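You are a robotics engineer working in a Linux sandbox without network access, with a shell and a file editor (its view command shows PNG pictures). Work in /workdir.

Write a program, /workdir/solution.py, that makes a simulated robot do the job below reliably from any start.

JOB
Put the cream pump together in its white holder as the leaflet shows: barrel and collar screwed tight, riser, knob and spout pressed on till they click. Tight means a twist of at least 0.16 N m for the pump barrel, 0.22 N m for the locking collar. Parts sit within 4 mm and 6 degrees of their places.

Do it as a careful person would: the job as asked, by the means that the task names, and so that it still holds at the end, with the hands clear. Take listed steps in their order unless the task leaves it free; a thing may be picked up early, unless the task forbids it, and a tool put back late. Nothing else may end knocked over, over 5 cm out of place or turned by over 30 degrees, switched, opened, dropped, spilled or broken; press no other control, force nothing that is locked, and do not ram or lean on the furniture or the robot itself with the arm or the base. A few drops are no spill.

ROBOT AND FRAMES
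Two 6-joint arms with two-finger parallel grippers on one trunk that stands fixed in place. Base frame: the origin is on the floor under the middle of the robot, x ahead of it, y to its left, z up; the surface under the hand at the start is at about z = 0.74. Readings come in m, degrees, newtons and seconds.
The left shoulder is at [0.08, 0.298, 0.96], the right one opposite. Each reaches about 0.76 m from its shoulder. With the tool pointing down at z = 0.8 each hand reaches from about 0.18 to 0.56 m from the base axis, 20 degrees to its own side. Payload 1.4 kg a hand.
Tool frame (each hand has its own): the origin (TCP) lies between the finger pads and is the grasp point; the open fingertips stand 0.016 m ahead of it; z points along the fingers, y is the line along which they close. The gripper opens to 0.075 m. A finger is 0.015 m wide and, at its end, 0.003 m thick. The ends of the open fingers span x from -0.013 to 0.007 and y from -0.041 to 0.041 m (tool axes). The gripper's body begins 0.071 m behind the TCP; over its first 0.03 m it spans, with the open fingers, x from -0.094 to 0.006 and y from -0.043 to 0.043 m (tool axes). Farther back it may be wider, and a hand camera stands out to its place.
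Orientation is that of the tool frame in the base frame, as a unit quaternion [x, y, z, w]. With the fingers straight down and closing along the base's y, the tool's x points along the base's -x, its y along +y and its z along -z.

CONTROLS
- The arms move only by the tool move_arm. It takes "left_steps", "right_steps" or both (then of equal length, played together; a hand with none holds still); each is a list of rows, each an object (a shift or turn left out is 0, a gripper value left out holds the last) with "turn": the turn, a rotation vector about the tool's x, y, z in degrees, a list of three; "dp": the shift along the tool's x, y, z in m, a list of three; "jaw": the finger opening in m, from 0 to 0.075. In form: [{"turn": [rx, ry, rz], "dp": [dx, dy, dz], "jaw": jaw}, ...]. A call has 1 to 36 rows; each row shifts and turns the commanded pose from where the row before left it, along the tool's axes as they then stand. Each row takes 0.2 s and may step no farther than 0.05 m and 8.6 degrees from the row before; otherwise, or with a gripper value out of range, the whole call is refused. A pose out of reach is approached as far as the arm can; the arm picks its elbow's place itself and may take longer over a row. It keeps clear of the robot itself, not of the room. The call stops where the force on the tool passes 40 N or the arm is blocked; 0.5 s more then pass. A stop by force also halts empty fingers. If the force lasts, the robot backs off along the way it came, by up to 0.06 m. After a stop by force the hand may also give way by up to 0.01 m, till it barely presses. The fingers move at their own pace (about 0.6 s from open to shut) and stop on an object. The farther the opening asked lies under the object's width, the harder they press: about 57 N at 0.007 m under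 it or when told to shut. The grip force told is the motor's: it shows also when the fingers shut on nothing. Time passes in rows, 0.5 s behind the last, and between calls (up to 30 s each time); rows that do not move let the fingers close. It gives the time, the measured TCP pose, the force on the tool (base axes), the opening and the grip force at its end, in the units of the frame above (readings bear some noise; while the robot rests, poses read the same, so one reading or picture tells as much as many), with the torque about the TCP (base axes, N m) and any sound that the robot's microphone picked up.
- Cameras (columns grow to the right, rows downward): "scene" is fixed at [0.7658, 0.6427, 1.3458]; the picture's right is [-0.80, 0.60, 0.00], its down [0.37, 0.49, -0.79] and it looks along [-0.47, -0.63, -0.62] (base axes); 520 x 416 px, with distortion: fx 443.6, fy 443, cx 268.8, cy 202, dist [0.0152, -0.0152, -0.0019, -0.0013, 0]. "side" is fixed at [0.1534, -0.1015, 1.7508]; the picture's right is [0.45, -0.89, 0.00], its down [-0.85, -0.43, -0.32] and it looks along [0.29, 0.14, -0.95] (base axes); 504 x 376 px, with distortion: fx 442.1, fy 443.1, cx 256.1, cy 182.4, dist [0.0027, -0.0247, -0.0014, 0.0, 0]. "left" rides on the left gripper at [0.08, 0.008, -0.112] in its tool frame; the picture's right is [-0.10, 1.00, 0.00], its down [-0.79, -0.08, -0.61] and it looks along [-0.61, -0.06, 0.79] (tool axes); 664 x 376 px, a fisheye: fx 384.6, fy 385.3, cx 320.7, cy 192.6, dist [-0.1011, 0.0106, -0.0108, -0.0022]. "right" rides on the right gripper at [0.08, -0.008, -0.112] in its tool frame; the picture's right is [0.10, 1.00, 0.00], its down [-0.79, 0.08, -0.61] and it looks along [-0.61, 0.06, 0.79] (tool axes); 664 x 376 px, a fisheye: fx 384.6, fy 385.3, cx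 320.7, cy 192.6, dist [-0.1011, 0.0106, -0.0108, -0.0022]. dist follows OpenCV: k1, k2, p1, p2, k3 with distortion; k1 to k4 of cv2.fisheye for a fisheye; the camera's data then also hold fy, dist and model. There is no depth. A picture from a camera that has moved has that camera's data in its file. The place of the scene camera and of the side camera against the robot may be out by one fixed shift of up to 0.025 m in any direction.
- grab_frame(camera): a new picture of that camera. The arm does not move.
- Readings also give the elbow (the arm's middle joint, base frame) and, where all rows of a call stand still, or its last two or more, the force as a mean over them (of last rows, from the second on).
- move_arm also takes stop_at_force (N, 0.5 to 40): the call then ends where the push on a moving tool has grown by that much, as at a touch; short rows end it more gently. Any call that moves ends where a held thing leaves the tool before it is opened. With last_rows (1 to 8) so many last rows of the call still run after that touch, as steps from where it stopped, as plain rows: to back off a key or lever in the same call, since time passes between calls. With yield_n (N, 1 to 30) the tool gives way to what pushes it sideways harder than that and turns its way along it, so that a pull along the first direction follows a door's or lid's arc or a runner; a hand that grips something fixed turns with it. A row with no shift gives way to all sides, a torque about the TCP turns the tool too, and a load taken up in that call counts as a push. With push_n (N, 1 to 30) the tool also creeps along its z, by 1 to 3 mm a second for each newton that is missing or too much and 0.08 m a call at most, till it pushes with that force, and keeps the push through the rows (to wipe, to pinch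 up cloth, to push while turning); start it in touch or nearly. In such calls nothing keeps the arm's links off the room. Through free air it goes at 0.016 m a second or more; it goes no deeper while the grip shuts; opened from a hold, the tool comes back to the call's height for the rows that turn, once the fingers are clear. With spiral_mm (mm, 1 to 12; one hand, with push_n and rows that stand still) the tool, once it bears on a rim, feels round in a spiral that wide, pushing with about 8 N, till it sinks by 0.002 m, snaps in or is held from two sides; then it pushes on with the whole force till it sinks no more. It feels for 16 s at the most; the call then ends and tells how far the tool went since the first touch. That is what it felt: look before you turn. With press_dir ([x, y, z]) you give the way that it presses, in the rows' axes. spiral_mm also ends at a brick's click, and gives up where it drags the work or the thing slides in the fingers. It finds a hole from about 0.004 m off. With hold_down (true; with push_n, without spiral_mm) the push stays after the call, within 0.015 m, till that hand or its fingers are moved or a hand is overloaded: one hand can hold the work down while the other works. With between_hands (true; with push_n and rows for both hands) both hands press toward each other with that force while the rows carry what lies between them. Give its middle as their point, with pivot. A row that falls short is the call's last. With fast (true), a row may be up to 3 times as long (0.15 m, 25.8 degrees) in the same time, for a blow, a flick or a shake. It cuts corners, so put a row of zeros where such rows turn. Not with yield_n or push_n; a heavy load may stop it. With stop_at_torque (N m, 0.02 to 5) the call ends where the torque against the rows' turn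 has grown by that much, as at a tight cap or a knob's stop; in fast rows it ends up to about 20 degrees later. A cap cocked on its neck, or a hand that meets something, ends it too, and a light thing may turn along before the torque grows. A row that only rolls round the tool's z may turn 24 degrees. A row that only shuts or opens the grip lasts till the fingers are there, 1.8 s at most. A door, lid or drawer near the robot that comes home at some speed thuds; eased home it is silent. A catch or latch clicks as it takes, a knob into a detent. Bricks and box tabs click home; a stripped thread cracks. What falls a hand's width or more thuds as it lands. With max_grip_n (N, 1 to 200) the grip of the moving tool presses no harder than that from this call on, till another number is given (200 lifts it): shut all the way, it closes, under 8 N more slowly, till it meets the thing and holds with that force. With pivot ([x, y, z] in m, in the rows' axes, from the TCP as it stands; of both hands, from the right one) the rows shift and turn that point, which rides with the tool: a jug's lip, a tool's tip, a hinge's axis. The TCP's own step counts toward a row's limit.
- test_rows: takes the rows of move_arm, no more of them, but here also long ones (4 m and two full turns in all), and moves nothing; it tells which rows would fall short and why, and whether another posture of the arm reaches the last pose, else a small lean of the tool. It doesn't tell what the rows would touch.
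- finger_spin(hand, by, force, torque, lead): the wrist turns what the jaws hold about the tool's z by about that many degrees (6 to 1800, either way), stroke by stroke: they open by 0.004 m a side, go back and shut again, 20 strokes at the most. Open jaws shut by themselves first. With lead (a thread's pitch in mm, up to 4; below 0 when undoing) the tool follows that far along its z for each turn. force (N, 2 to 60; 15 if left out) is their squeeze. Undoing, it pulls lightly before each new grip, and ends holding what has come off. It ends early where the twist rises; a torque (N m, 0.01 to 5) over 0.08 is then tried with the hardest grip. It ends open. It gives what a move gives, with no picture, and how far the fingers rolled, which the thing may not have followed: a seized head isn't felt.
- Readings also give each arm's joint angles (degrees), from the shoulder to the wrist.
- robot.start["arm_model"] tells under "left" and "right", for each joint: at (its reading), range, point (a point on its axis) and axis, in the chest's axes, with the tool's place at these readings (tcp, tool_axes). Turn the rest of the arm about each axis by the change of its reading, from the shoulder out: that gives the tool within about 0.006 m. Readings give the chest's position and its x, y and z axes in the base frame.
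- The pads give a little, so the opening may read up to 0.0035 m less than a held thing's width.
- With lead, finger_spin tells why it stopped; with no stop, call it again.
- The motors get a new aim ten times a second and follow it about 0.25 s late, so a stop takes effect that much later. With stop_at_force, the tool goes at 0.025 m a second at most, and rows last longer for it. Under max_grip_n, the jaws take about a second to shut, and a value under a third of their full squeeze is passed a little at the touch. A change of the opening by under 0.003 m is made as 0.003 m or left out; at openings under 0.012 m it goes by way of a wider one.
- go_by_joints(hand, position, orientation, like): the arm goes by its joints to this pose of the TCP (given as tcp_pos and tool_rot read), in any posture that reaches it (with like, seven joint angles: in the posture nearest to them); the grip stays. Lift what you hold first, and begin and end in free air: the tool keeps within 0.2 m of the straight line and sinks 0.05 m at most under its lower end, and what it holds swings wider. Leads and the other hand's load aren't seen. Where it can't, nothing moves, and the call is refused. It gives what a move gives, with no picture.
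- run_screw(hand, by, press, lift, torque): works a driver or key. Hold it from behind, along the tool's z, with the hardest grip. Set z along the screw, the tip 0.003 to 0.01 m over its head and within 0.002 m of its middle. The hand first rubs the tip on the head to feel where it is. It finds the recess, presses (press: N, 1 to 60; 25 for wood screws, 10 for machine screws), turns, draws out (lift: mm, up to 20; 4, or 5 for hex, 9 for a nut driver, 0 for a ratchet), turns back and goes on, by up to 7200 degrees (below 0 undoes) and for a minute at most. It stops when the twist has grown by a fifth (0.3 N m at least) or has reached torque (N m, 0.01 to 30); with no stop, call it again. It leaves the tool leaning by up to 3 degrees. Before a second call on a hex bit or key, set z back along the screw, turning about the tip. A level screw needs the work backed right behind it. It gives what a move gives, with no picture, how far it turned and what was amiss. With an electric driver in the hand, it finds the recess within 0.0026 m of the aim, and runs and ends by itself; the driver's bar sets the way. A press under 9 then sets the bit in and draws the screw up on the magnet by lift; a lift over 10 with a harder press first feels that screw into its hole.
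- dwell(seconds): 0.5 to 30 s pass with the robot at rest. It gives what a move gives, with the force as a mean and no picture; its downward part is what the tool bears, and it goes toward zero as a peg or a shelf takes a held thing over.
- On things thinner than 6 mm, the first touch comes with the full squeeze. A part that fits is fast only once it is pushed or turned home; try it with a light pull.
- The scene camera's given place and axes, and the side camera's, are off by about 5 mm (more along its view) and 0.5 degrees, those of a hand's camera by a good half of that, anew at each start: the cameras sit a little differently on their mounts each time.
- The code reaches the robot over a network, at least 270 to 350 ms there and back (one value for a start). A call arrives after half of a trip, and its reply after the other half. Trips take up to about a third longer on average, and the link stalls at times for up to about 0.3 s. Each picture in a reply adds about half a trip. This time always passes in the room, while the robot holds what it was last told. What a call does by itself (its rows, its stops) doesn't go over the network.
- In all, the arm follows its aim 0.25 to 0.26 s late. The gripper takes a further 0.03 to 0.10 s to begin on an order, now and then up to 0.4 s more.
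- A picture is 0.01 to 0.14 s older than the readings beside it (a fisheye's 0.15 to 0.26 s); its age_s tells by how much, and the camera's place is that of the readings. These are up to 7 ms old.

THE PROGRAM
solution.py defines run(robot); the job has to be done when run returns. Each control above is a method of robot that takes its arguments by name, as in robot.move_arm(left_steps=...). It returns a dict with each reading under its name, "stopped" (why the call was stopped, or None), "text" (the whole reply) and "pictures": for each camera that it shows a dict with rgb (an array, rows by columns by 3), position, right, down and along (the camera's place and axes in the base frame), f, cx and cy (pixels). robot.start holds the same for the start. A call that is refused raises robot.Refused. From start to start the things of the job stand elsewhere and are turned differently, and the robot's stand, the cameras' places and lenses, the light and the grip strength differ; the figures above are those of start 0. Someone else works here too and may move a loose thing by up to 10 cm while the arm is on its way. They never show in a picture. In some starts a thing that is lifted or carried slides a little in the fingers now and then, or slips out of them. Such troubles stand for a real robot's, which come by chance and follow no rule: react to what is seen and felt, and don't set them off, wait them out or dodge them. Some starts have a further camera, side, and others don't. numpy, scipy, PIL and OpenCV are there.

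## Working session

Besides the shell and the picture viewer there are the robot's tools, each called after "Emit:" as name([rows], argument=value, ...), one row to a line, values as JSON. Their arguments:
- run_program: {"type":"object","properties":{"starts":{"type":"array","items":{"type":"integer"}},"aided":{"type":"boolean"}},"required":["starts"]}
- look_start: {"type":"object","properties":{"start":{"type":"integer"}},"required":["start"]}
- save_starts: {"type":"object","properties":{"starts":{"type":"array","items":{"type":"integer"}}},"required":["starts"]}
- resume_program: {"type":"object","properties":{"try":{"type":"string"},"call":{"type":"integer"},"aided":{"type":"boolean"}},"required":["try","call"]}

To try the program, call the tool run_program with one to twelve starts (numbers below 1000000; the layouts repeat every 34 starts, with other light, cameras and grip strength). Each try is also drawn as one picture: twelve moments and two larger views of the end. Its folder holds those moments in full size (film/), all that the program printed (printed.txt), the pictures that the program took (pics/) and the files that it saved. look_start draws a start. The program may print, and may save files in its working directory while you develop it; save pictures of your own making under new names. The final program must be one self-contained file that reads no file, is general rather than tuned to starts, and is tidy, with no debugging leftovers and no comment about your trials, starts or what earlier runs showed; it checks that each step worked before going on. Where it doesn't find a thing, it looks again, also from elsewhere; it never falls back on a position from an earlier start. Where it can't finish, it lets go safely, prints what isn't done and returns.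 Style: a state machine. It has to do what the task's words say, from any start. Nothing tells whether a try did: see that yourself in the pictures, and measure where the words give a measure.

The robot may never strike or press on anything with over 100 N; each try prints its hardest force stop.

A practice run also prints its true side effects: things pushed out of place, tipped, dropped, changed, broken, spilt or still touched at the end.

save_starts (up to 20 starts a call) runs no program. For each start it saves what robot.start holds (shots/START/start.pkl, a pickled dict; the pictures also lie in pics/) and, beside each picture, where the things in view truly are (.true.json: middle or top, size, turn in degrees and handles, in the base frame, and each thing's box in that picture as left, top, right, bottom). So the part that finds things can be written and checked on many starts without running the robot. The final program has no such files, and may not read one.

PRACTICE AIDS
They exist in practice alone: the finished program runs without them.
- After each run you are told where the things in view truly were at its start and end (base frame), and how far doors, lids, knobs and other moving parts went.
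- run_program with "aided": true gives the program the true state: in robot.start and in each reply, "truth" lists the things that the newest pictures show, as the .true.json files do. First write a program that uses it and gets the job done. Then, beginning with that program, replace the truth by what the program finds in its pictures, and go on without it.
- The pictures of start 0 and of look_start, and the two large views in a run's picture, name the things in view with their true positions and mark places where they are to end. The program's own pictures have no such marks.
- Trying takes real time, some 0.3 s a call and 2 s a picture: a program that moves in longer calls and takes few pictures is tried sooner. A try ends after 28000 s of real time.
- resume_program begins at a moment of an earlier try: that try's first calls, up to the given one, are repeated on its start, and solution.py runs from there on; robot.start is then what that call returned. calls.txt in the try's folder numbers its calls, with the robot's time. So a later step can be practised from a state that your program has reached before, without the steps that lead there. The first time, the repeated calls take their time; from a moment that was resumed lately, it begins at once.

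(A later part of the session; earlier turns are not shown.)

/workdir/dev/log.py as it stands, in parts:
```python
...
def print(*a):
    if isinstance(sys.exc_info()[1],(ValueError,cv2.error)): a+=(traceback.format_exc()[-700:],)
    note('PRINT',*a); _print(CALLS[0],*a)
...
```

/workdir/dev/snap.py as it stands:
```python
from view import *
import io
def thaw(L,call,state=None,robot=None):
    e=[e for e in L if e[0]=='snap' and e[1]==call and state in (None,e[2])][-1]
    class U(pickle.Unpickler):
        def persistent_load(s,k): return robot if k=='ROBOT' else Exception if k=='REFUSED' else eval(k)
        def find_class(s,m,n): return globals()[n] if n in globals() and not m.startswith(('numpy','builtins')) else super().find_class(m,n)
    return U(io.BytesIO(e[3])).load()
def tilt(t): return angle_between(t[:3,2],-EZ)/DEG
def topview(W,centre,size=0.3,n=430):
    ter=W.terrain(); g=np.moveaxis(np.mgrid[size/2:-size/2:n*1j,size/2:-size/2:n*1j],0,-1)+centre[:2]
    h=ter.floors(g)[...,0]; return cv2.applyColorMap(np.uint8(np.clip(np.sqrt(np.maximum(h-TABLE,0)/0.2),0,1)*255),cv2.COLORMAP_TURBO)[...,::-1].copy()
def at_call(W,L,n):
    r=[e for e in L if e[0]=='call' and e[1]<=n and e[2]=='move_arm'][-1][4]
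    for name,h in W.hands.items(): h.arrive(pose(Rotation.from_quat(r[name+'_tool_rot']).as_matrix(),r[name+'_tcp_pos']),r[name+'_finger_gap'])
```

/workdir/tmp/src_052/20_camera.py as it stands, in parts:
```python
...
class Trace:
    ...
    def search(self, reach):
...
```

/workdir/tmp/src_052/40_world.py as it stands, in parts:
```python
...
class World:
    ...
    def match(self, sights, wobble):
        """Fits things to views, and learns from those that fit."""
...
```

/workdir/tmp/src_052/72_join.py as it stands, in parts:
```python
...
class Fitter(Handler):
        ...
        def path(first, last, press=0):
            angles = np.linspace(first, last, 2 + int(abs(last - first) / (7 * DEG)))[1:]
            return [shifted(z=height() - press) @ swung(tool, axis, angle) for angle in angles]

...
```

```bash
cd /workdir && cat src/40_world.py src/38_terrain.py && cat dev/log.py dev/r.sh dev/b9.py dev/c5.py dev/x23.py
```

```text
SHAPES = {"holder": HOLDER, "left board": BOARD, "right board": BOARD, "leaflet": LEAFLET,
          "body": BODY, "first ball": BALL, "second ball": BALL, "barrel": BARREL, "riser": RISER,
          "spring": SPRING, "plunger": PLUNGER, "cover": COVER, "collar": COLLAR, "knob": KNOB,
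          "spout": SPOUT}
FITTINGS = {"left board": LEFT_RESTS, "right board": RIGHT_RESTS, "holder": SCREWS}
GOOD_FIT = 0.42     # the share of an outline that lies on edges
WORKPLACE = 0.51    # how far the parts may lie to either side of the holder
TABLE_EDGE = 0.24   # how far the table goes on from the holder toward the robot


class View:
    """A picture with its camera's frame and the pieces of the robot that may be in it."""

    def __init__(self, world, hand, picture):
        self.hand, self.camera, self.picture = hand, hand.camera, picture
        back = inverse(hand.camera.pose())
        self.robot = [(shape, back @ place) for shape, place in hand.pieces()[1:4] + world.other(hand).pieces()]

    def keep(self):
        """Gives the view a frame of its own, so that it stays of use when the hand moves on."""
        self.camera = Frame(self.hand.belief, self.camera, np.eye(4), np.zeros(6))
        self.camera.attach(None)
        return self

    def wobble(self):
        if self.camera is self.hand.camera:
            return self.hand.wobble()
        return self.camera.unseen_move(spread(0.2, 1), self.camera.pose())

    def shows(self, thing):
        points = carry(seen(self.camera, thing), thing.shape.skin[::7])
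        return (self.picture.shows(self.picture.project(points)) & (length(points) < 0.45)).mean() > 0.1


class World:
    def __init__(self, start):
        self.belief = Belief()
        self.hands = {name: Hand(self.belief, name, start) for name in ("left", "right")}
        self.things = {name: Thing(self.belief, name, shape) for name, shape in SHAPES.items()}

    def known(self):
        return [thing for thing in self.things.values() if thing.known]

    def loose(self):
        """The parts that aren't built in yet."""
        return [thing for thing in self.things.values() if thing.shape in GRIPS and thing.parent is None]

    def pieces(self, but=()):
        """The shapes of the robot's chest and of the known things, with their poses."""
        things = [thing for thing in self.known() if thing not in but]
        return [(CHEST, np.eye(4)), *((thing.shape, thing.pose()) for thing in things),
                *((FITTINGS[thing.name], thing.pose()) for thing in things if thing.name in FITTINGS)]

    def other(self, hand):
        return self.hands["right" if hand.name == "left" else "left"]

    def middle(self):
        """The y of the middle of this job's place. Others work to both sides of it."""
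        return self.things["holder"].pose()[1, 3]

    def ring_offset(self, thing):
        """For a ball in the ring, where it lies from the ring's middle. Otherwise None."""
        offset = thing.centre() - carry(self.things["left board"].pose(), np.r_[RING, 7] * MM)
        return offset * (1, 1, 0) if thing.shape is BALL and length(offset) < 0.013 else None

    def terrain(self, but=(), hand=None):
        """What is in the way: the things, the surroundings and perhaps one hand with its arm."""
        neighbours = [(NEIGHBOUR, shifted(y=self.middle() + side * (WORKPLACE + 0.21))) for side in (-1, 1)]
        return Terrain([(NECK, np.eye(4)), *neighbours, *self.pieces(but), *(hand.pieces() if hand else ())])

    def screens(self, view, but=()):
        """All that may hide something in a view, in its camera's frame."""
        back, pieces = inverse(view.camera.pose()), self.pieces(but)
        if any(thing.shape is BODY and thing.held() for thing in but):
            pieces.append((POCKET, self.things["holder"].pose()))
        return [(shape, back @ place) for shape, place in pieces] + view.robot

    def fit(self, sights, wobble):
        """Fits things to views all together. Each sight is a view and a thing."""
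        guesses = [(view.picture, thing.shape, seen(view.camera, thing), self.screens(view, [thing]))
                   for view, thing in sights]
        rows = np.vstack([self.belief.between(view.camera, thing)[1] for view, thing in sights])
        slack = block_diag(*(slack_of(*guess[1:3]) for guess in guesses))
        return fit_outlines(guesses, rows @ (self.belief.covariance + 6 * wobble) @ rows.T + slack)

    def match(self, sights, wobble):
        """Fits things to views, and learns from those that fit."""
        fits = self.fit(sights, wobble)
        good = [((view.camera, thing), fit, slack_of(thing.shape, fit.relative))
                for (view, thing), fit in zip(sights, fits) if fit.share > GOOD_FIT]
        if good:
            pairs, good_fits, slacks = zip(*good)
            self.belief.observe(pairs, good_fits, block_diag(*slacks), wobble)
        return fits

    def learn(self, view, *things):
        """Places the camera by the things at rest, and then fits each of these."""
        resting = [thing for thing in self.known() if not thing.held() and thing not in things
                   and thing.shape is not LEAFLET and view.shows(thing)]
        anchors = [thing for thing in resting + list(things) if not thing.held() and thing.shape is not BALL]
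        fits = dict(zip(anchors, self.match([(view, thing) for thing in anchors], view.wobble()))) if anchors else {}
        for thing in things:
            if thing not in fits or fits[thing].share < GOOD_FIT:
                wobble = thing.wobble() + (thing.parent.wobble() if thing.held() and thing.parent is not view.hand else 0)
                fits[thing], = self.match([(view, thing)], wobble)
        return [fits[thing] for thing in things]

    def reconsider(self, view, thing):
        """Puts a thing at a pose that may be taken for the believed one, if it fits clearly better."""
        def merit(move):
            thing.move_axes(move)
            fits = self.fit([(view, thing)], 0)
            thing.move_axes(inverse(move))
            return merit_of(fits)

        moves = [np.eye(4), *thing.lookalikes()]
        merits = [merit(move) for move in moves]
        if max(merits) > max(merits[0] + 0.6, 1):
            thing.move_axes(moves[np.argmax(merits)])

    def match_fingers(self, hand, picture):
        """Learns from the fingers in the picture how the camera sits on the hand."""
        jaws = Shape("dark", finger(-1, picture.gap / MM) + finger(1, picture.gap / MM))
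        relative, rows = self.belief.between(hand.camera, hand)
        slack = np.diag(spread(0.1, 0.15) ** 2)
        prior = 2 * rows @ self.belief.covariance @ rows.T + slack
        fit, = fit_outlines([(picture, jaws, relative, [(PALM, relative)])], prior)
        if fit.share > 0.4:
            self.belief.observe([(hand.camera, hand)], [fit], slack, 0)
        return fit


class Terrain:
    """The height of all that stands in the way, on a grid, widened by several margins."""
    MARGINS = (1, 2, 4, 7, 12, 20, 32)
    GRAIN = 0.1 * MM

    def __init__(self, pieces, beneath=None, widest=MARGINS[-1]):
        points = np.clip(np.vstack([carry(place, shape.skin)[:, :2] for shape, place in pieces]),
                         (0.04, -0.7), (0.86, 0.7))
        self.beneath, self.corner = beneath, (points.min(0) - 0.04).round(3)
        self.size = np.rint((points.max(0) + 0.04 - self.corner) / MM).astype(int)
        heights = np.full(self.size, TABLE, np.float32)
        for shape, place in pieces:
            self.stamp(heights, shape, place)
        kernels = [cv2.getStructuringElement(kind, (3, 3)) for kind in (cv2.MORPH_RECT, cv2.MORPH_CROSS)]
        heights, levels = np.int16(heights / self.GRAIN + 0.5), []
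        for margin in range(1, widest + 1):
            heights = cv2.dilate(heights, kernels[margin % 2])
            if margin in self.MARGINS:
                levels.append(heights)
        self.levels = cv2.merge(levels).reshape(-1, len(levels))

    def cells(self, points):
        return np.clip(np.rint((points[..., :2] - self.corner) / MM).astype(int), 0, self.size - 1)

    def stamp(self, heights, shape, place):
        cells = self.cells(carry(place, shape.skin))
        low, high = np.maximum(cells.min(0) - 2, 0), np.minimum(cells.max(0) + 3, self.size)
        coarse = 1 if shape.step < 5 * MM else 3
        grid = np.moveaxis(np.mgrid[low[0]:high[0]:coarse, low[1]:high[1]:coarse], 0, -1)
        sky = place[:3, 3] + 1000 * EZ
        floor = np.pad(grid.reshape(-1, 2) * MM + self.corner, ((0, 0), (0, 1)))
        eye, rays = carry(inverse(place), sky), (floor - sky) @ place[:3, :3] / sky[2]
        depth = np.full(len(rays), np.inf)
        for solid in shape.solids:
            enter, leave = solid.crossing(eye, rays)
            depth = np.where(enter < leave, np.minimum(depth, enter), depth)
        for cut in shape.cuts if shape in (HOLDER, COVER) else ():
            enter, leave = cut.crossing(eye, rays)
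            depth = np.where(enter < leave, np.maximum(depth, leave), depth)
        tops = (sky[2] - depth).reshape(grid.shape[:2]).repeat(coarse, 0).repeat(coarse, 1)
        patch = heights[low[0]:high[0], low[1]:high[1]]
        np.maximum(patch, tops[:patch.shape[0], :patch.shape[1]], out=patch)

    def tops(self, points):
        """For each margin, the highest top within it of each point, in grains."""
        cells = self.cells(points)
        tops = self.levels.take(cells[..., 0] * self.size[1] + cells[..., 1], 0)
        return np.maximum(tops, self.beneath.tops(points)) if self.beneath else tops

    def floors(self, points):
        return self.tops(points) * self.GRAIN

    def clearance(self, points):
        room = np.int16(points[..., 2:] / self.GRAIN + 0.5) - self.tops(points)
        return np.minimum(room, np.int16(self.MARGINS) * round(MM / self.GRAIN)).max(-1) * self.GRAIN

    def room(self, hand, postures, gap, load=None):
        """For each posture, the least clearance of the arm beyond what its parts need. `load` is
        a shape with its pose in the hand."""
        if not len(postures):
            return np.zeros(0)
        pieces = hand.pieces(postures, gap)
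        tools = pieces[0][1]
        clouds = [(shape.skin, places) for shape, places in pieces]
        clouds += [(FINGERTIPS[side], tools @ shifted(y=side * gap / 2)) for side in FINGERTIPS]
        least = np.full(len(postures), np.inf)
        for points, places in clouds:
            alive = least > -3 * MM
            need = 0.05 * length(carry_all(places[:1], points)[0] - carry(tools[0], 0.01 * EZ))
            need = np.minimum(np.maximum(need - 0.025 * gap, 0), 12 * MM)
            spare = self.clearance(carry_all(places[alive], points)) - need
            least[alive] = np.minimum(least[alive], spare.min(1))
        if load:
            points = carry_all(tools @ load[1], load[0].skin)
            least = np.minimum(least, self.clearance(points).min(1))
        return least


# ---- dev logging wrapper ----
import sys,functools,faulthandler,resource
def rel(a,b): return (to_twist(inverse(a)@b)/spread(1,1)).round(1)
VERBOSE=False
def note(*a):
    LOG.append(('note',CALLS[0],' '.join(map(str,a))))
_print=print
def save_notes(): open('notes.txt','w').write(''.join('%d %s\n'%e[1:] for e in LOG if e[0]=='note'))
def print(*a):
    if isinstance(sys.exc_info()[1],(ValueError,cv2.error)): a+=(traceback.format_exc()[-700:],)
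    note('PRINT',*a); _print(CALLS[0],*a)
def wrap(cls,name,pre=None,post=None):
    f=getattr(cls,name)
    @functools.wraps(f)
    def g(self,*a,**k):
        if pre: pre(self,*a,**k)
        r=f(self,*a,**k)
        if post: post(r,self,*a,**k)
        return r
    setattr(cls,name,g)
def tilt(t): return angle_between(t[:3,2],-EZ)/DEG
def where(t): p=t.pose(); return '%s %s t%.0f y%.0f'%(t.name,(t.centre()*1e3).round(),angle_between(p[:3,2],EZ)/DEG,heading(p[:3,0])/DEG) if t.known else t.name+' UNKNOWN'
class Pk(pickle.Pickler):
    def persistent_id(s,o):
        if isinstance(o,Spy): return 'ROBOT'
        if isinstance(o,type) and o.__name__=='Refused': return 'REFUSED'
        if isinstance(o,(Shape,Step)) or (isinstance(o,type) and o.__module__==Shape.__module__):
            for k,v in globals().items():
                if v is o: return k
            for i,v in enumerate(STEPS):
                if v is o: return 'STEPS[%d]'%i
        return None
def freeze(job,state):
    import io
    for a in job.fitter.arms.values(): a.reply={k:v for k,v in a.reply.items() if k!='pictures'}
    b=io.BytesIO(); Pk(b).dump(job); LOG.append(('snap',CALLS[0],state,b.getvalue()))
def thaw(data,robot):
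    import io
    class U(pickle.Unpickler):
        def persistent_load(s,k): return robot if k=='ROBOT' else robot.Refused if k=='REFUSED' else eval(k)
        def find_class(s,m,n): return globals()[n] if n in globals() and not m.startswith(('numpy','builtins')) else super().find_class(m,n)
    return U(io.BytesIO(data)).load()
def state_pre(name):
    def pre(job):
        note('==',name,job.step.part if job.steps else '','t=%.0f cpu=%.0f'%(max(a.reply.get('time_s',0) for a in job.fitter.arms.values()),time.process_time()),'mem=%d'%(resource.getrusage(resource.RUSAGE_SELF).ru_maxrss/1024))
        if name in ('plan','survey'): save_notes()
        if name in ('plan','insert','fasten','check','survey','recover'): freeze(job,name)
    return pre
for _n,_f in list(vars(Job).items()):
    if callable(_f) and _n not in ('__init__','run','free_hands') and _f.__code__.co_argcount==1: wrap(Job,_n,state_pre(_n))
def plan_post(r,job):
    c=job.carry
    if c: note('  plan',where(job.thing),'|',c.hand.name,'cost %.1f'%c.cost,'at',c.grasp.point*1e3,'tilt %.0f>%.0f'%(tilt(job.thing.pose()@c.grasp.tool),tilt(c.goal@c.grasp.tool)),'seat' if c.to_seat else ('to',(c.goal[:3,3]*1e3).round(),c.goal[2,2].round(1)))
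wrap(Job,'plan',None,plan_post)
wrap(Handler,'survey',None,lambda r,s,*a,**k:[note('    ',where(t)) for t in s.things.values()])
def learn_post(r,w,view,*things):
    note('    look',view.hand.name[0],*['%s %.2f/%.0f'%(t.name,f.share,f.expected) for t,f in zip(things,r)],rel(things[0].pose(),things[-1].pose()) if len(things)>1 else rel(np.eye(4),things[0].local) if things and things[0].held() else where(things[0]) if things else '')
wrap(World,'learn',None,learn_post)
wrap(Handler,'sees',None,lambda r,*a,**k: r or note('    NOT SEEN'))
def arm_state(arm): return 'strain %s F %s gap %.1f'%((arm.strain()/MM).round(1),arm.force().round(),arm.hand.gap*1e3)
def seat_state(s,arm,step): return '%s %s'%(rel(s.seat_of(step),s.things[step.part].pose()),arm_state(arm))
for _n in ('align','offer','lower','feel','peck','screw','press','measure'):
    wrap(Fitter,_n,(lambda n:lambda s,arm,step,*a,**k:note('  >',n,seat_state(s,arm,step)) if n in ('feel','peck') else None)(_n),(lambda n:lambda r,s,arm,step,*a,**k:note('  <',n,r,seat_state(s,arm,step)))(_n))
wrap(Handler,'grip',None,lambda r,s,arm,thing,grasp:note('  < grip',arm_state(arm),'off',rel(inverse(grasp.tool),thing.local)))
wrap(Handler,'watch',None,lambda r,s,arm,*a,**k:note('  < watch',arm.name,r))
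wrap(Arm,'torque_about',None,lambda r,arm,p:LOG.append(('torque',CALLS[0],r)))
RESUME=None
def run(robot):
    robot=Spy(robot); faulthandler.enable(open('fault.txt','w'))
    try:
        if RESUME:
            L=pickle.load(open(f'/workdir/runs/{RESUME[0]}/log.pkl','rb')); e=[e for e in L if e[0]=='snap' and e[1]==RESUME[1] and e[2]==RESUME[2]][0]
            job=thaw(e[3],robot); CALLS[0]=RESUME[1]; del L
            job.start=getattr(job,RESUME[2])
        else: job=Job(robot)
        job.PATIENCE=3; job.run()
    except BaseException: print(traceback.format_exc()[-900:])
    save_log(); save_notes()
#!/bin/sh
# dev/r.sh RUN CALL STATE [extra files] : resume build
cd /workdir; echo "RESUME=('$1',$2,'$3')" > tmp/resume.py; shift 3; ./build.sh dev/log.py tmp/resume.py "$@"
"b9.py RUN call : why no plan"
from snap import *
from PIL import Image
L=loadlog(sys.argv[1]); J=thaw(L,int(sys.argv[2]),'plan'); W=J.world; step=J.step; c=W.things[step.part]; P=Planner(W,c)
def show(tag,s,place):
    print(tag,'min %.1f n=%d'%(s.min(),np.isfinite(s).sum()))
    for h in range(2):
        f=s[h].ravel()
        for k in np.argsort(f)[:3]:
            g=P.grasps[k]
            if np.isfinite(f[k]): print('   ',h,g.point*1e3,'tilt %.0f'%tilt(place@g.tool),'%.1f'%f[k])
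print(step.part,c.centre(),W.things['holder'].centre(),[t.name for t in W.loose() if t.known and t is not c and on_holder(W,t)])
show('start',P.start,c.pose()); seat=J.fitter.seat_of(step); show('seat',P.rate_seat(step,seat),seat)
Image.fromarray(np.hstack([topview(W,c.centre(),0.4),topview(W,seat[:3,3],0.4)])).save('../tmp/a.png')
"c5.py RUN a b : moves"
from view import *
L=loadlog(sys.argv[1]); a,b=map(int,sys.argv[2:4]); TQ={e[1]:e[2] for e in L if e[0]=='torque'}
for e in L:
    if e[0]=='call' and a<=e[1]<=b and e[2]=='move_arm':
        r=e[4]; h='left' if 'left_steps' in e[3] else 'right'; rows=e[3][h+'_steps']
        print(e[1],h[0],len(rows),'%.0f'%sum(length(x['turn']) for x in rows),np.round(r[h+'_joint angles']).astype(int)[[0,1,3,4,5,6]],np.round(r[h+'_force']).astype(int),'Tz',r[h+'_wrist_torque'][2],'%.2f'%TQ.get(e[1],0),'gap',round(r[h+'_finger_gap']*1e3,1),(np.array(r[h+'_tcp_pos'])*1e3).round(1),r.get('heard',''))
_adv=Job.advance
def adv(self):
    _adv(self); return None
Job.advance=adv
```

```bash
cd /workdir && cat src/30_belief.py && cd dev && python b9.py 052_start144 899 2>&1 | tail -30
```

```text
# ---------------------------------------------------------------------------------------------
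# What the robot believes: a tree of uncertain frames under one Kalman filter.
# ---------------------------------------------------------------------------------------------

def spread(turn, shift):
    """Standard deviations of a twist, from degrees and millimetres (one value or three each)."""
    return np.r_[np.broadcast_to(turn, 3) * DEG, np.broadcast_to(shift, 3) * MM]


def seen(origin, target):
    return inverse(origin.pose()) @ target.pose()


class Belief:
    def __init__(self):
        self.covariance = np.zeros((0, 0))
        self.members = []

    def enrol(self, member, deviations):
        size = len(self.covariance)
        self.covariance = np.pad(self.covariance, (0, len(deviations)))
        self.covariance[size:, size:] = np.diag(np.square(deviations))
        self.members.append(member)
        return slice(size, size + len(deviations))

    def dismiss(self, count):
        """Forgets the members that came last."""
        del self.members[len(self.members) - count:]
        size = self.members[-1].part.stop
        self.covariance = self.covariance[:size, :size].copy()

    def rewrite(self, part, rows, noise):
        """Makes a part of the state a linear function of the old state, plus noise."""
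        self.covariance[part] = rows @ self.covariance
        self.covariance[:, part] = self.covariance @ rows.T
        self.covariance[part, part] += noise

    def rows(self, part):
        return np.eye(part.stop - part.start, len(self.covariance), part.start)

    @staticmethod
    def between(origin, target):
        """The pose of one frame in another, and how it depends on the state."""
        relative = seen(origin, target)
        return relative, target.jacobian() - adjoint(inverse(relative)) @ origin.jacobian()

    def constrain(self, rows, deviation):
        """Takes in that these functions of the state are right to within `deviation`."""
        cross = self.covariance @ rows.T
        self.covariance -= cross @ np.linalg.solve(rows @ cross + deviation ** 2 * np.eye(len(rows)), cross.T)

    def observe(self, pairs, fits, slack, wobble):
        """Takes in fits of one frame's pose in another. `slack` is the covariance of what the fits
        may be wrong by, and `wobble` one of the state that is added if they come as a surprise."""
        information = block_diag(*(fit.information for fit in fits))
        rows = np.vstack([self.between(*pair)[1] for pair in pairs])

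        def misses():
            return np.concatenate([to_twist(inverse(seen(*pair)) @ fit.relative)
                                   for pair, fit in zip(pairs, fits)])

        for scale in (0, 1, 4, 16):
            cross = (self.covariance + scale * wobble) @ rows.T
            gain = np.linalg.solve(np.eye(len(rows)) + information @ (rows @ cross + slack), information)
            if misses() @ gain @ misses() < 10 + 1.5 * len(rows):
                break
        moved = np.zeros(len(cross))
        for _ in range(2):
            step = cross @ gain @ (misses() + rows @ moved) - moved
            moved += step
            for member in self.members:
                member.nudge(step[member.part])
        shrink = cross @ gain @ cross.T
        self.covariance += scale * wobble - (shrink + shrink.T) / 2


class Frame:
    def __init__(self, belief, parent, local, deviations):
        self.belief, self.parent, self.local = belief, parent, local
        self.part = belief.enrol(self, deviations)

    def pose(self):
        return self.parent.pose() @ self.local if self.parent else self.local

    def jacobian(self):
        rows = self.belief.rows(self.part)
        return rows + adjoint(inverse(self.local)) @ self.parent.jacobian() if self.parent else rows

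    def nudge(self, step):
        self.local = self.local @ from_twist(step)

    def reset(self, parent, local):
        """Puts the frame somewhere new and forgets what was known of it."""
        self.parent, self.local = parent, local
        self.belief.rewrite(self.part, 0 * self.belief.rows(self.part), 0)

    def attach(self, parent):
        """Hands the frame over to another parent where it stands."""
        local, rows = (self.belief.between(parent, self) if parent
                       else (self.pose(), self.jacobian()))
        self.parent, self.local = parent, local
        self.belief.rewrite(self.part, rows, 0)

    def move_axes(self, move):
        self.local = self.local @ move
        self.belief.rewrite(self.part, adjoint(inverse(move)) @ self.belief.rows(self.part), 0)

    def unseen_move(self, deviations, pivot):
        """The covariance of a move told in the axes of `pivot`, a pose in the base frame."""
        rates = self.belief.rows(self.part).T @ adjoint(inverse(self.pose()) @ pivot) * deviations
        return rates @ rates.T

    def loosen(self, deviations, pivot):
        self.belief.covariance += self.unseen_move(deviations, pivot)


class Thing(Frame):
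    def __init__(self, belief, name, shape):
        super().__init__(belief, None, np.eye(4), np.zeros(6))
        self.name, self.shape, self.known, self.missed_at = name, shape, False, []

    def lose(self):
        """It isn't where it was believed to be."""
        self.missed_at.append(self.pose())
        self.reset(None, self.pose())
        self.known = False

    def centre(self):
        return carry(self.pose(), self.shape.centre)

    def landmarks(self):
        return carry(self.pose(), self.shape.skin[::1 + len(self.shape.skin) // 30])

    def doubt(self, turn, shift):
        """Allows for a move about the thing's centre (degrees and millimetres, base axes)."""
        self.loosen(spread(turn, shift), shifted(*self.centre()))

    def straighten(self):
        """Turns the axes of a round thing about its own z so that x is level."""
        place = self.pose()
        if self.shape is BALL:
            self.move_axes(about(BALL.centre, pose(place[:3, :3].T)))
        elif self.shape in SYMMETRIC:
            self.move_axes(turned(EZ, np.arctan2(-place[2, 0], place[2, 1])))

    def lookalikes(self):
        """Moves, in its own axes, after which much of its outline would still fit: a held thing
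        may have slid down between the pads, and a loose one may lie end for end."""
        if self.held() and self.shape is not BALL:
            across = self.parent.pose()[:3, 1]
            down = unit(across * across[2] - EZ) @ self.pose()[:3, :3]
            return [shifted(*down * slide * MM) for slide in range(5, 31, 5)]
        if self.parent or self.shape in (BALL, SPRING):
            return []
        return [about(self.shape.centre, turned(EX if self.shape in SYMMETRIC else EZ, np.pi))]

    def held(self):
        return isinstance(self.parent, Hand)

    def height_doubt(self):
        return np.sqrt(np.diag(self.belief.covariance)[self.part][5])

    def wobble(self):
        """A small move that may have come about unseen."""
        if self.held():
            return self.unseen_move(spread((0.5, 1.5, 0.5), (0.7, 0.1, 0.7)), self.parent.pose())
        return self.unseen_move(spread((0.3, 0.3, 1), (1, 1, 0.3)) * (self.shape is not HOLDER), shifted(*self.centre()))


# The arm: swing about the upright, shoulder, elbow, wrist pitch, wrist yaw and roll.
SHOULDER_OUT, UPPER_ARM, FOREARM, WRIST = 0.02, 0.264, np.hypot(0.06, 0.245), 0.0741
AXES = (2, 1, 1, 1, 0, 2)
ELBOW_BEND = np.arctan2(0.06, 0.245)
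TOOL = np.array([0.044, 0, 0.1663])
LOWEST = np.array([-148, -88, 14, -85, -85, -118]) * DEG
HIGHEST = np.array([148, 118, 175, 85, 85, 118]) * DEG
STIFFNESS = np.array([6, 6, 8, 1.2, 0.4, 0.2]) / DEG       # N m per radian


class Kinematics:
    def __init__(self, base):
        self.base = base

    def links(self, joints):
        """A frame on the axis of each joint, turned with it, and last the tool's."""
        shifts = [0, EX * SHOULDER_OUT, EZ * UPPER_ARM, (-0.06, 0, 0.245), EZ * WRIST, 0]
        frames = [self.base]
        for axis, shift, angle in zip(AXES, shifts, np.moveaxis(joints, -1, 0)):
            step, i, j = np.tile(np.eye(4), angle.shape + (1, 1)), (axis + 1) % 3, (axis + 2) % 3
            step[..., i, i] = step[..., j, j] = np.cos(angle)
            step[..., j, i], step[..., i, j], step[..., :3, 3] = np.sin(angle), -np.sin(angle), shift
            frames.append(frames[-1] @ step)
        return frames[1:] + [frames[-1] @ pose(shift=TOOL)]

    def forward(self, joints):
        return self.links(joints)[-1]

    def rates(self, joints):
        """The tool's twist for a turn of each joint."""
        *frames, tool = self.links(joints)
        frames = inverse(tool) @ np.array(frames)
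        axes = frames[range(6), :3, AXES]
        return np.c_[axes, np.cross(frames[:, :3, 3], axes)].T

    def solve(self, tools, too_far=np.nan):
        """Joint angles for one tool pose or an array of them. `too_far` stands for the elbow's bend
        where there is none."""
        tools = inverse(self.base) @ tools
        turn = tools[..., :3, :3]
        x, y, z = np.moveaxis(tools[..., :3, 3] - turn @ TOOL, -1, 0)
        swung = np.arctan2(y, x)
        cos, sin = np.cos(swung)[..., None], np.sin(swung)[..., None]
        outward = cos * turn[..., 0, :] + sin * turn[..., 1, :]
        sideways = cos * turn[..., 1, :] - sin * turn[..., 0, :]
        pitch = np.arctan2(outward[..., 2], turn[..., 2, 2]) % (2 * np.pi)
        out = np.hypot(x, y) - SHOULDER_OUT - WRIST * np.sin(pitch)
        up = z - WRIST * np.cos(pitch)
        bend = (out ** 2 + up ** 2 - UPPER_ARM ** 2 - FOREARM ** 2) / (2 * UPPER_ARM * FOREARM)
        bend = np.where(abs(bend) < 1, np.arccos(np.clip(bend, -1, 1)), too_far)
        shoulder = np.arctan2(out, up) - np.arctan2(FOREARM * np.sin(bend),
                                                    UPPER_ARM + FOREARM * np.cos(bend))
        elbow = bend + ELBOW_BEND
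        return np.stack([swung, shoulder, elbow, pitch - shoulder - elbow,
                         -np.arcsin(np.clip(sideways[..., 2], -1, 1)),
                         np.arctan2(sideways[..., 0], sideways[..., 1])], -1)


spout [ 0.476 -0.329  0.759] [ 0.391 -0.048  0.749] []
start min 3.5 n=3
    1 [ 0.  0. 17.] tilt 24 3.5
    1 [ 0.  0. 17.] tilt 28 4.3
    1 [ 0.  0. 17.] tilt 34 5.1
seat min 0.4 n=241
    0 [ 0.  0. 17.] tilt 30 0.7
    0 [ 0.  0. 17.] tilt 30 0.8
    0 [ 0.  0. 17.] tilt 30 0.8
    1 [ 0.  0. 17.] tilt 20 0.4
    1 [ 0.  0. 17.] tilt 20 0.5
    1 [ 0.  0. 17.] tilt 20 0.5
```

View /workdir/tmp/a.png

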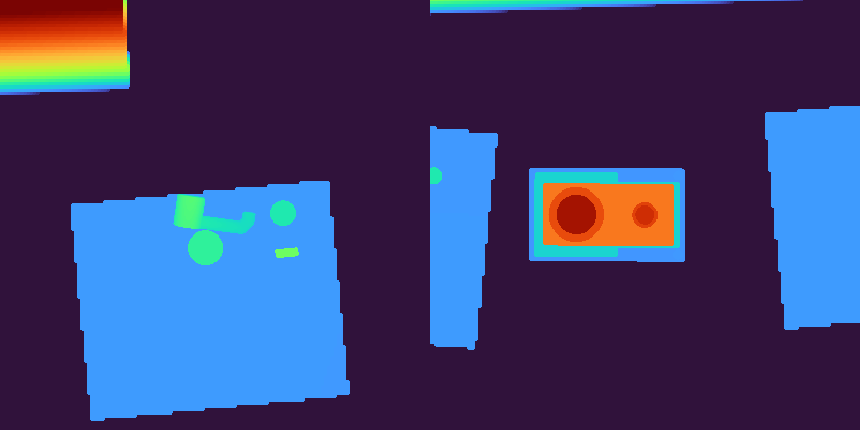

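```bash
cd /workdir && awk '$1>=840' runs/052_start144/notes.txt | cut -c1-190 | head -70; ls runs/052_start144 runs/052_start144/film
```

```text
841   > move_arm None heard: snap
841   < press None [ 0.1  0.1  0.   0.8  0.2 -2.7] strain [ 8.1  8.5 13. ] F [-3. -3. 16.] gap 34.8
841 == check knob t=1558 cpu=185 mem=296
845     look l plunger 0.55/8 knob 0.67/28 [ 0.2  0.   0.   0.  -0.  65.2]
847   < watch right True
848     look r plunger 0.64/7 knob 0.67/42 [-0.6  0.5 -0.  -0.3 -0.2 64.7]
849   < watch right True
850     look r plunger 0.44/7 knob 0.61/43 [ 0.  -1.3 -0.   0.4 -0.2 65.1]
850   < measure True [ 0.  -1.3 -0.   0.4 -0.2 -0.4] strain [-0.7  0.4  0.6] F [-0.  1.  3.] gap 74.7
850 == advance knob t=1581 cpu=188 mem=296
850 PRINT The knob is in place.
850 == plan spout t=1581 cpu=188 mem=296
850   plan spout [ 453. -395.  779.] t1 y-85 | right cost 1.2 at [ 0.  0. 17.] tilt 19>20 seat
850 == fetch spout t=1581 cpu=188 mem=296
853     look r spout 0.60/54 spout [ 453. -394.  779.] t0 y-85
855     look r spout 0.56/77 spout [ 453. -394.  779.] t1 y-85
857     look r spout 0.54/81 spout [ 453. -394.  779.] t1 y-85
858   < grip strain [ 0.1 -0.2 -0.1] F [-4.  1.  2.] gap 24.1 off [ 0.1  0.  -0.  -0.2  0.6  1.3]
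860     look r spout 0.51/76 [ 130.7 -101.3  -24.     5.2    0.1   19.3]
860 == insert spout t=1594 cpu=189 mem=296
861   > move_arm stopped in row 4 (right hand): the held thing left the tool; the commanded pose is now the measured one stopped in row 4 (right hand): the held thing left the tool; the comm
861 PRINT Setback: the spout slipped out of the fingers.
861 == recover spout t=1597 cpu=189 mem=296
861 == survey spout t=1597 cpu=189 mem=296
899      holder [391. -48. 749.] t0 y-90
899      left board [377. 184. 744.] t0 y-96
899      right board [ 395. -325.  744.] t0 y-84
899      leaflet [681. -33. 868.] t1 y-87
899      body [391. -48. 769.] t0 y-90
899      first ball [391. -19. 770.] t0 y-90
899      second ball [391. -83. 763.] t0 y-90
899      barrel [391. -19. 819.] t0 y-90
899      riser [391. -83. 835.] t0 y-90
899      spring [391. -19. 806.] t0 y-90
899      plunger [391. -19. 871.] t0 y-90
899      cover [391. -48. 850.] t0 y-90
899      collar [391. -19. 867.] t0 y-90
899      knob [391. -19. 910.] t0 y-90
899      spout [ 476. -329.  759.] t94 y-134
899 == plan spout t=1694 cpu=200 mem=316
899 PRINT Setback: no way to bring the spout.
899 == recover spout t=1694 cpu=209 mem=316
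899 == survey spout t=1694 cpu=209 mem=316
936      holder [391. -48. 749.] t0 y-90
936      left board [377. 184. 744.] t0 y-96
936      right board [ 395. -325.  744.] t0 y-84
936      leaflet [681. -33. 868.] t1 y-87
936      body [391. -48. 769.] t0 y-90
936      first ball [391. -19. 770.] t0 y-90
936      second ball [391. -83. 763.] t0 y-90
936      barrel [391. -19. 819.] t0 y-90
936      riser [391. -83. 835.] t0 y-90
936      spring [391. -19. 806.] t0 y-90
936      plunger [391. -19. 871.] t0 y-90
936      cover [391. -48. 850.] t0 y-90
936      collar [391. -19. 867.] t0 y-90
936      knob [391. -19. 910.] t0 y-90
936      spout [ 476. -329.  758.] t94 y-127
936 == plan spout t=1804 cpu=216 mem=321
936 PRINT Setback: no way to bring the spout.
936 == recover spout t=1804 cpu=225 mem=321
936 == survey spout t=1804 cpu=225 mem=321
974      holder [391. -48. 749.] t0 y-90
974      left board [377. 184. 744.] t0 y-96
974      right board [ 395. -325.  744.] t0 y-84
974      leaflet [681. -33. 868.] t1 y-87
974      body [391. -48. 769.] t0 y-90
974      first ball [391. -19. 769.] t0 y-90
974      second ball [391. -83. 763.] t0 y-90
974      barrel [391. -19. 819.] t0 y-90
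runs/052_start144:
calls.txt
fault.txt
film
film.png
log.pkl
notes.txt
pics
printed.txt
solution.py

runs/052_start144/film:
00_0s.png
01_50s.png
02_143s.png
03_203s.png
04_292s.png
05_425s.png
06_679s.png
07_931s.png
08_1149s.png
09_1341s.png
10_1660s.png
11_1917s.png
```

```bash
cd /workdir && cat > dev/slips.py <<'EOF'
import glob,re,os
for d in sorted(glob.glob('/workdir/runs/0[3-9]*_start*')):
    f=d+'/notes.txt'
    if not os.path.exists(f): continue
    L=open(f).read().split('\n')
    for i,l in enumerate(L):
        m=re.search(r'Setback: the (.*) slipped out',l)
        if m:
            part=m.group(1)
            st=[x for x in L[:i] if ' == ' in x][-1].split()[2]
            pl=[x for x in L[:i] if '  plan ' in x]
            aft=[x for x in L[i:] if re.match(r'\d+      '+part+' ',x)]
            last=[x for x in L if 'PRINT' in x][-1][:50]
            print(os.path.basename(d),l.split()[0],part,st,'|',pl[-1].split('plan ')[1].split('|')[0][len(part):] if pl else '','->',aft[0].split(part)[1] if aft else '?','|',last.split('PRINT')[1])
EOF
python dev/slips.py
```

```text
031_start1 630 barrel fasten |  [489.  34. 824.] t3 y129  ->  [ 471. -404.  758.] t87 y1 |  Not done: barrel, riser, spring, plunger
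031_start2 510 barrel fasten |  [391. -18. 820.] t0 y-0  ->  [431. 525. 760.] t90 y-87 |  Not done: barrel, riser, spring, plunger
034_start56 54 body insert |  [628. 434. 761.] t1 y-37  ->  [628. 378. 761.] t1 y-52 |  Not done: barrel, riser, spring, plunger
034_start56 296 barrel fasten |  [267.  37. 791.] t1 y172  ->  [416.  74. 764.] t99 y-1 |  Not done: barrel, riser, spring, plunger
037_start97 54 body insert |  [441. 412. 766.] t5 y-119  ->  [521. 309. 769.] t6 y-126 |  Not done: first ball, second ball, barre
037_start97 187 first ball fetch |  [531. 246. 755.] t0 y0  ->  [527. 252. 755.] t0 y0 |  Not done: first ball, second ball, barre
037_start97 236 first ball fetch |  [527. 252. 755.] t0 y0  ->  [530. 248. 755.] t0 y0 |  Not done: first ball, second ball, barre
037_start97 287 first ball fetch |  [530. 248. 755.] t0 y0  ->  [522. 246. 755.] t0 y0 |  Not done: first ball, second ball, barre
037_start97 338 first ball fetch |  [522. 246. 755.] t0 y0  -> ? |  Not done: first ball, second ball, barre
041_start131 100 first ball fetch |  [530. 249. 755.] t0 y0  ->  [529. 246. 755.] t0 y0 |  Not done: first ball, second ball, barre
041_start131 167 first ball shift |  [529. 246. 755.] t0 y0  ->  UNKNOWN |  Not done: first ball, second ball, barre
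051_start113 254 barrel fasten |  [ 262. -158.  759.] t89 y1  ->  [510. -68. 761.] t90 y106 |  The pump is together.
051_start115 53 body fetch |  [559. 357. 765.] t4 y101  ->  [557. 359. 765.] t4 y101 |  The pump is together.
051_start115 583 cover insert |  [ 382. -271.  752.] t6 y-4  ->  [ 431. -239.  755.] t1 y-13 |  The pump is together.
052_start140 55 body insert |  [457. 208. 764.] t8 y-61  ->  [476. 114. 764.] t6 y-57 |  The pump is together.
052_start144 213 barrel shift |  [506. 102. 764.] t96 y105  ->  [463. 106. 767.] t90 y38 |  Not done: spout
052_start144 861 spout insert |  [ 453. -395.  779.] t1 y-85  ->  [ 476. -329.  759.] t94 y-134 |  Not done: spout
052_start145 749 cover insert |  [317. -19. 747.] t1 y90  ->  [320. -23. 747.] t0 y79 |  The pump is together.
```

```bash
cd /workdir && cat src/10_shapes.py | sed -n 1,205p
```

```text
# ---------------------------------------------------------------------------------------------
# Shapes: convex solids less cuts, dimensioned in millimetres.
# ---------------------------------------------------------------------------------------------

def along_line(start, end, step):
    count = max(1, round(length(end - start) / step))
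    return start + (np.arange(count)[:, None] + 0.5) / count * (end - start)


def round_about(radius, step):
    count = max(12, round(2 * np.pi * radius / step))
    angles = (np.arange(count) + 0.5) / count * 2 * np.pi
    return np.c_[np.cos(angles), np.sin(angles), np.zeros(count)]


class Hull:
    """The convex solid between two quadrilaterals with matching corners."""

    def __init__(self, lower, upper):
        lower, upper = np.array(lower, float) * MM, np.array(upper, float) * MM
        self.corners = np.vstack([lower, upper])
        self.planes = np.unique(ConvexHull(self.corners).equations.round(8), axis=0)
        self.lines = [*zip(lower, np.roll(lower, 1, 0)), *zip(upper, np.roll(upper, 1, 0)),
                      *zip(lower, upper)]

    def distance(self, points):
        return (points @ self.planes[:, :3].T + self.planes[:, 3]).max(-1)

    def crossing(self, eye, rays):
        """How far along each ray it enters and leaves the solid."""
        rate = rays @ self.planes[:, :3].T + 1e-12
        reach = -(self.planes[:, :3] @ eye + self.planes[:, 3]) / rate
        return np.where(rate < 0, reach, -np.inf).max(1), np.where(rate > 0, reach, np.inf).min(1)

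    def edges(self, step):
        """Points on the sharp edges, with the direction of the edge."""
        runs = [(along_line(a, b, step), unit(b - a)) for a, b in self.lines]
        return np.vstack([np.c_[points, np.tile(way, (len(points), 1))] for points, way in runs])

    def limbs(self, eye, step):
        """Points where a curved face turns away from the eye, with direction and normal."""
        return np.empty((0, 9))

    def skin(self, step):
        grid = self.corners[[0, 1, 3, 2, 4, 5, 7, 6]].reshape(2, 2, 2, 3)
        for axis in range(3):
            start, end = np.split(grid, 2, axis)
            count = 2 + int(length(end - start).max() / step)
            grid = np.concatenate(np.linspace(start, end, count), axis)
        outside = np.ones(grid.shape[:3], bool)
        outside[1:-1, 1:-1, 1:-1] = False
        return grid[outside]


class Cylinder:
    def __init__(self, diameter, start, end):
        start, end = np.array(start, float) * MM, np.array(end, float) * MM
        self.radius, self.height = diameter * MM / 2, length(end - start)
        self.frame = pose(shift=start) @ swing(EZ, unit(end - start))
        self.back = inverse(self.frame)

    def distance(self, points):
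        local = carry(self.back, points)
        out = length(local[..., :2]) - self.radius
        beyond = abs(local[..., 2] - self.height / 2) - self.height / 2
        return np.where((out > 0) & (beyond > 0), np.hypot(out, beyond), np.maximum(out, beyond))

    def crossing(self, eye, rays):
        eye, rays = carry(self.back, eye), rays @ self.frame[:3, :3] + 1e-12
        spread = (rays[:, :2] ** 2).sum(1)
        middle = -(rays[:, :2] @ eye[:2]) / spread
        half = np.sqrt(np.maximum(middle ** 2 - (eye[:2] @ eye[:2] - self.radius ** 2) / spread, 0))
        ends = (np.array([[0], [self.height]]) - eye[2]) / rays[:, 2]
        return np.maximum(middle - half, ends.min(0)), np.minimum(middle + half, ends.max(0))

    def edges(self, step):
        ring = round_about(self.radius, step)
        ways = np.cross(EZ, ring) @ self.frame[:3, :3].T
        return np.vstack([np.c_[carry(self.frame, ring * self.radius + EZ * z), ways]
                          for z in (0, self.height)])

    def limbs(self, eye, step):
        eye = carry(self.back, eye)
        if length(eye[:2]) <= self.radius:
            return np.empty((0, 9))
        angles = heading(eye) + np.arccos(self.radius / length(eye[:2])) * np.array([-1, 1])
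        axis = along_line(0 * EZ, EZ * self.height, step)
        normals = np.repeat(np.c_[np.cos(angles), np.sin(angles), [0, 0]], len(axis), 0)
        points = carry(self.frame, np.tile(axis, (2, 1)) + normals * self.radius)
        return np.c_[points, np.tile(self.frame[:3, 2], (len(points), 1)),
                     normals @ self.frame[:3, :3].T]

    def skin(self, step):
        ring = round_about(self.radius, step) * self.radius
        levels = np.linspace(0, self.height, 2 + int(self.height / step))
        return carry(self.frame, np.vstack([ring + EZ * z for z in levels]))


class Sphere:
    def __init__(self, diameter, height):
        self.radius, self.centre = diameter * MM / 2, EZ * height * MM

    def distance(self, points):
        return length(points - self.centre) - self.radius

    def crossing(self, eye, rays):
        eye, spread = eye - self.centre, (rays ** 2).sum(1)
        middle = -(rays @ eye) / spread
        half = np.sqrt(np.maximum(middle ** 2 - (eye @ eye - self.radius ** 2) / spread, 0))
        return middle - half, middle + half

    def edges(self, step):
        return np.empty((0, 6))

    def limbs(self, eye, step):
        toward = unit(eye - self.centre)
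        ring = carry(swing(EZ, toward), round_about(self.radius, step))
        normals = unit(ring + toward * self.radius / length(eye - self.centre))
        return np.c_[self.centre + normals * self.radius, np.cross(toward, ring), normals]

    def skin(self, step):
        return self.centre + self.radius * np.vstack([round_about(self.radius, step), EZ, -EZ])


def rectangle(x0, x1, y0, y1, z):
    return [(x0, y0, z), (x1, y0, z), (x1, y1, z), (x0, y1, z)]


def box(x0, x1, y0, y1, z0, z1):
    return Hull(rectangle(x0, x1, y0, y1, z0), rectangle(x0, x1, y0, y1, z1))


def post(diameter, z0, z1, x=0.0, y=0.0):
    return Cylinder(diameter, (x, y, z0), (x, y, z1))


@dataclass
class Outline:
    """Edge points as one eye sees them, in the shape's own axes."""
    points: np.ndarray
    ways: np.ndarray        # along the edge
    normals: np.ndarray     # out of the shape
    outer: np.ndarray       # true where the background lies on the other side

    def __getitem__(self, keep):
        return Outline(self.points[keep], self.ways[keep], self.normals[keep], self.outer[keep])

    def __len__(self):
        return len(self.points)


class Shape:
    """`tone` tells how the shape stands out from its background. Cuts must not overlap."""

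    def __init__(self, tone, solids, cuts=(), marks=(), step=2):
        self.tone, self.solids, self.cuts, self.step = tone, list(solids), list(cuts), step * MM
        self.skin = np.vstack([solid.skin(3 * self.step) for solid in self.solids])
        self.centre = (self.skin.min(0) + self.skin.max(0)) / 2
        self.radius = length(self.skin - self.centre).max()
        self.creases = np.vstack([self.convex_edges(), *map(self.painted, marks)])

    def distance(self, points):
        result = np.min([solid.distance(points) for solid in self.solids], axis=0)
        for cut in self.cuts:
            result = np.maximum(result, -cut.distance(points))
        return result

    def convex_edges(self):
        """Those edges of the solids and cuts that have air on three sides in the whole."""
        edges = np.vstack([piece.edges(self.step) for piece in self.solids + self.cuts])
        across = unit(np.cross(edges[:, 3:], (0.3, 0.5, 0.8)))
        ring = round_about(1, 0.2)
        around = (ring[:, 0, None, None] * across
                  + ring[:, 1, None, None] * np.cross(edges[:, 3:], across))
        inside = self.distance(edges[:, :3] + 0.2 * MM * around) < 0
        normals = -unit((around * inside[..., None]).sum(0))
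        return np.c_[edges, normals][(inside.mean(0) > 0.1) & (inside.mean(0) < 0.4)]

    def painted(self, band):
        """The borders of a band of another colour round a post."""
        edges = band.edges(self.step)
        outward = unit(np.cross(edges[:, 3:], EZ))
        return np.c_[edges, unit(outward + 0.5 * unit(edges[:, 2:3] - edges[:, 2].mean()) * EZ)]

    def thickness(self, eye, rays, near, far):
        """How much of the shape each ray passes through between `near` and `far`."""
        total = np.zeros(len(rays))
        holes = [cut.crossing(eye, rays) for cut in self.cuts]
        for solid in self.solids:
            enter, leave = solid.crossing(eye, rays)
            enter, leave = np.maximum(enter, near), np.minimum(leave, far)
            total += np.maximum(leave - enter, 0)
            for start, end in holes:
                total -= np.maximum(np.minimum(leave, end) - np.maximum(enter, start), 0)
        return total * length(rays)

    def outline(self, eye):
        rows = np.vstack([self.creases] + [solid.limbs(eye, self.step) for solid in self.solids])
        points, ways, normals = rows[:, :3], rows[:, 3:6], rows[:, 6:]
        rays = points + 0.2 * MM * normals - eye
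        seen = self.thickness(eye, rays, 0, 1) < 0.02 * MM
        outer = self.thickness(eye, rays, 1, 9) < 0.02 * MM
        return Outline(points, ways, normals, outer)[seen]
```

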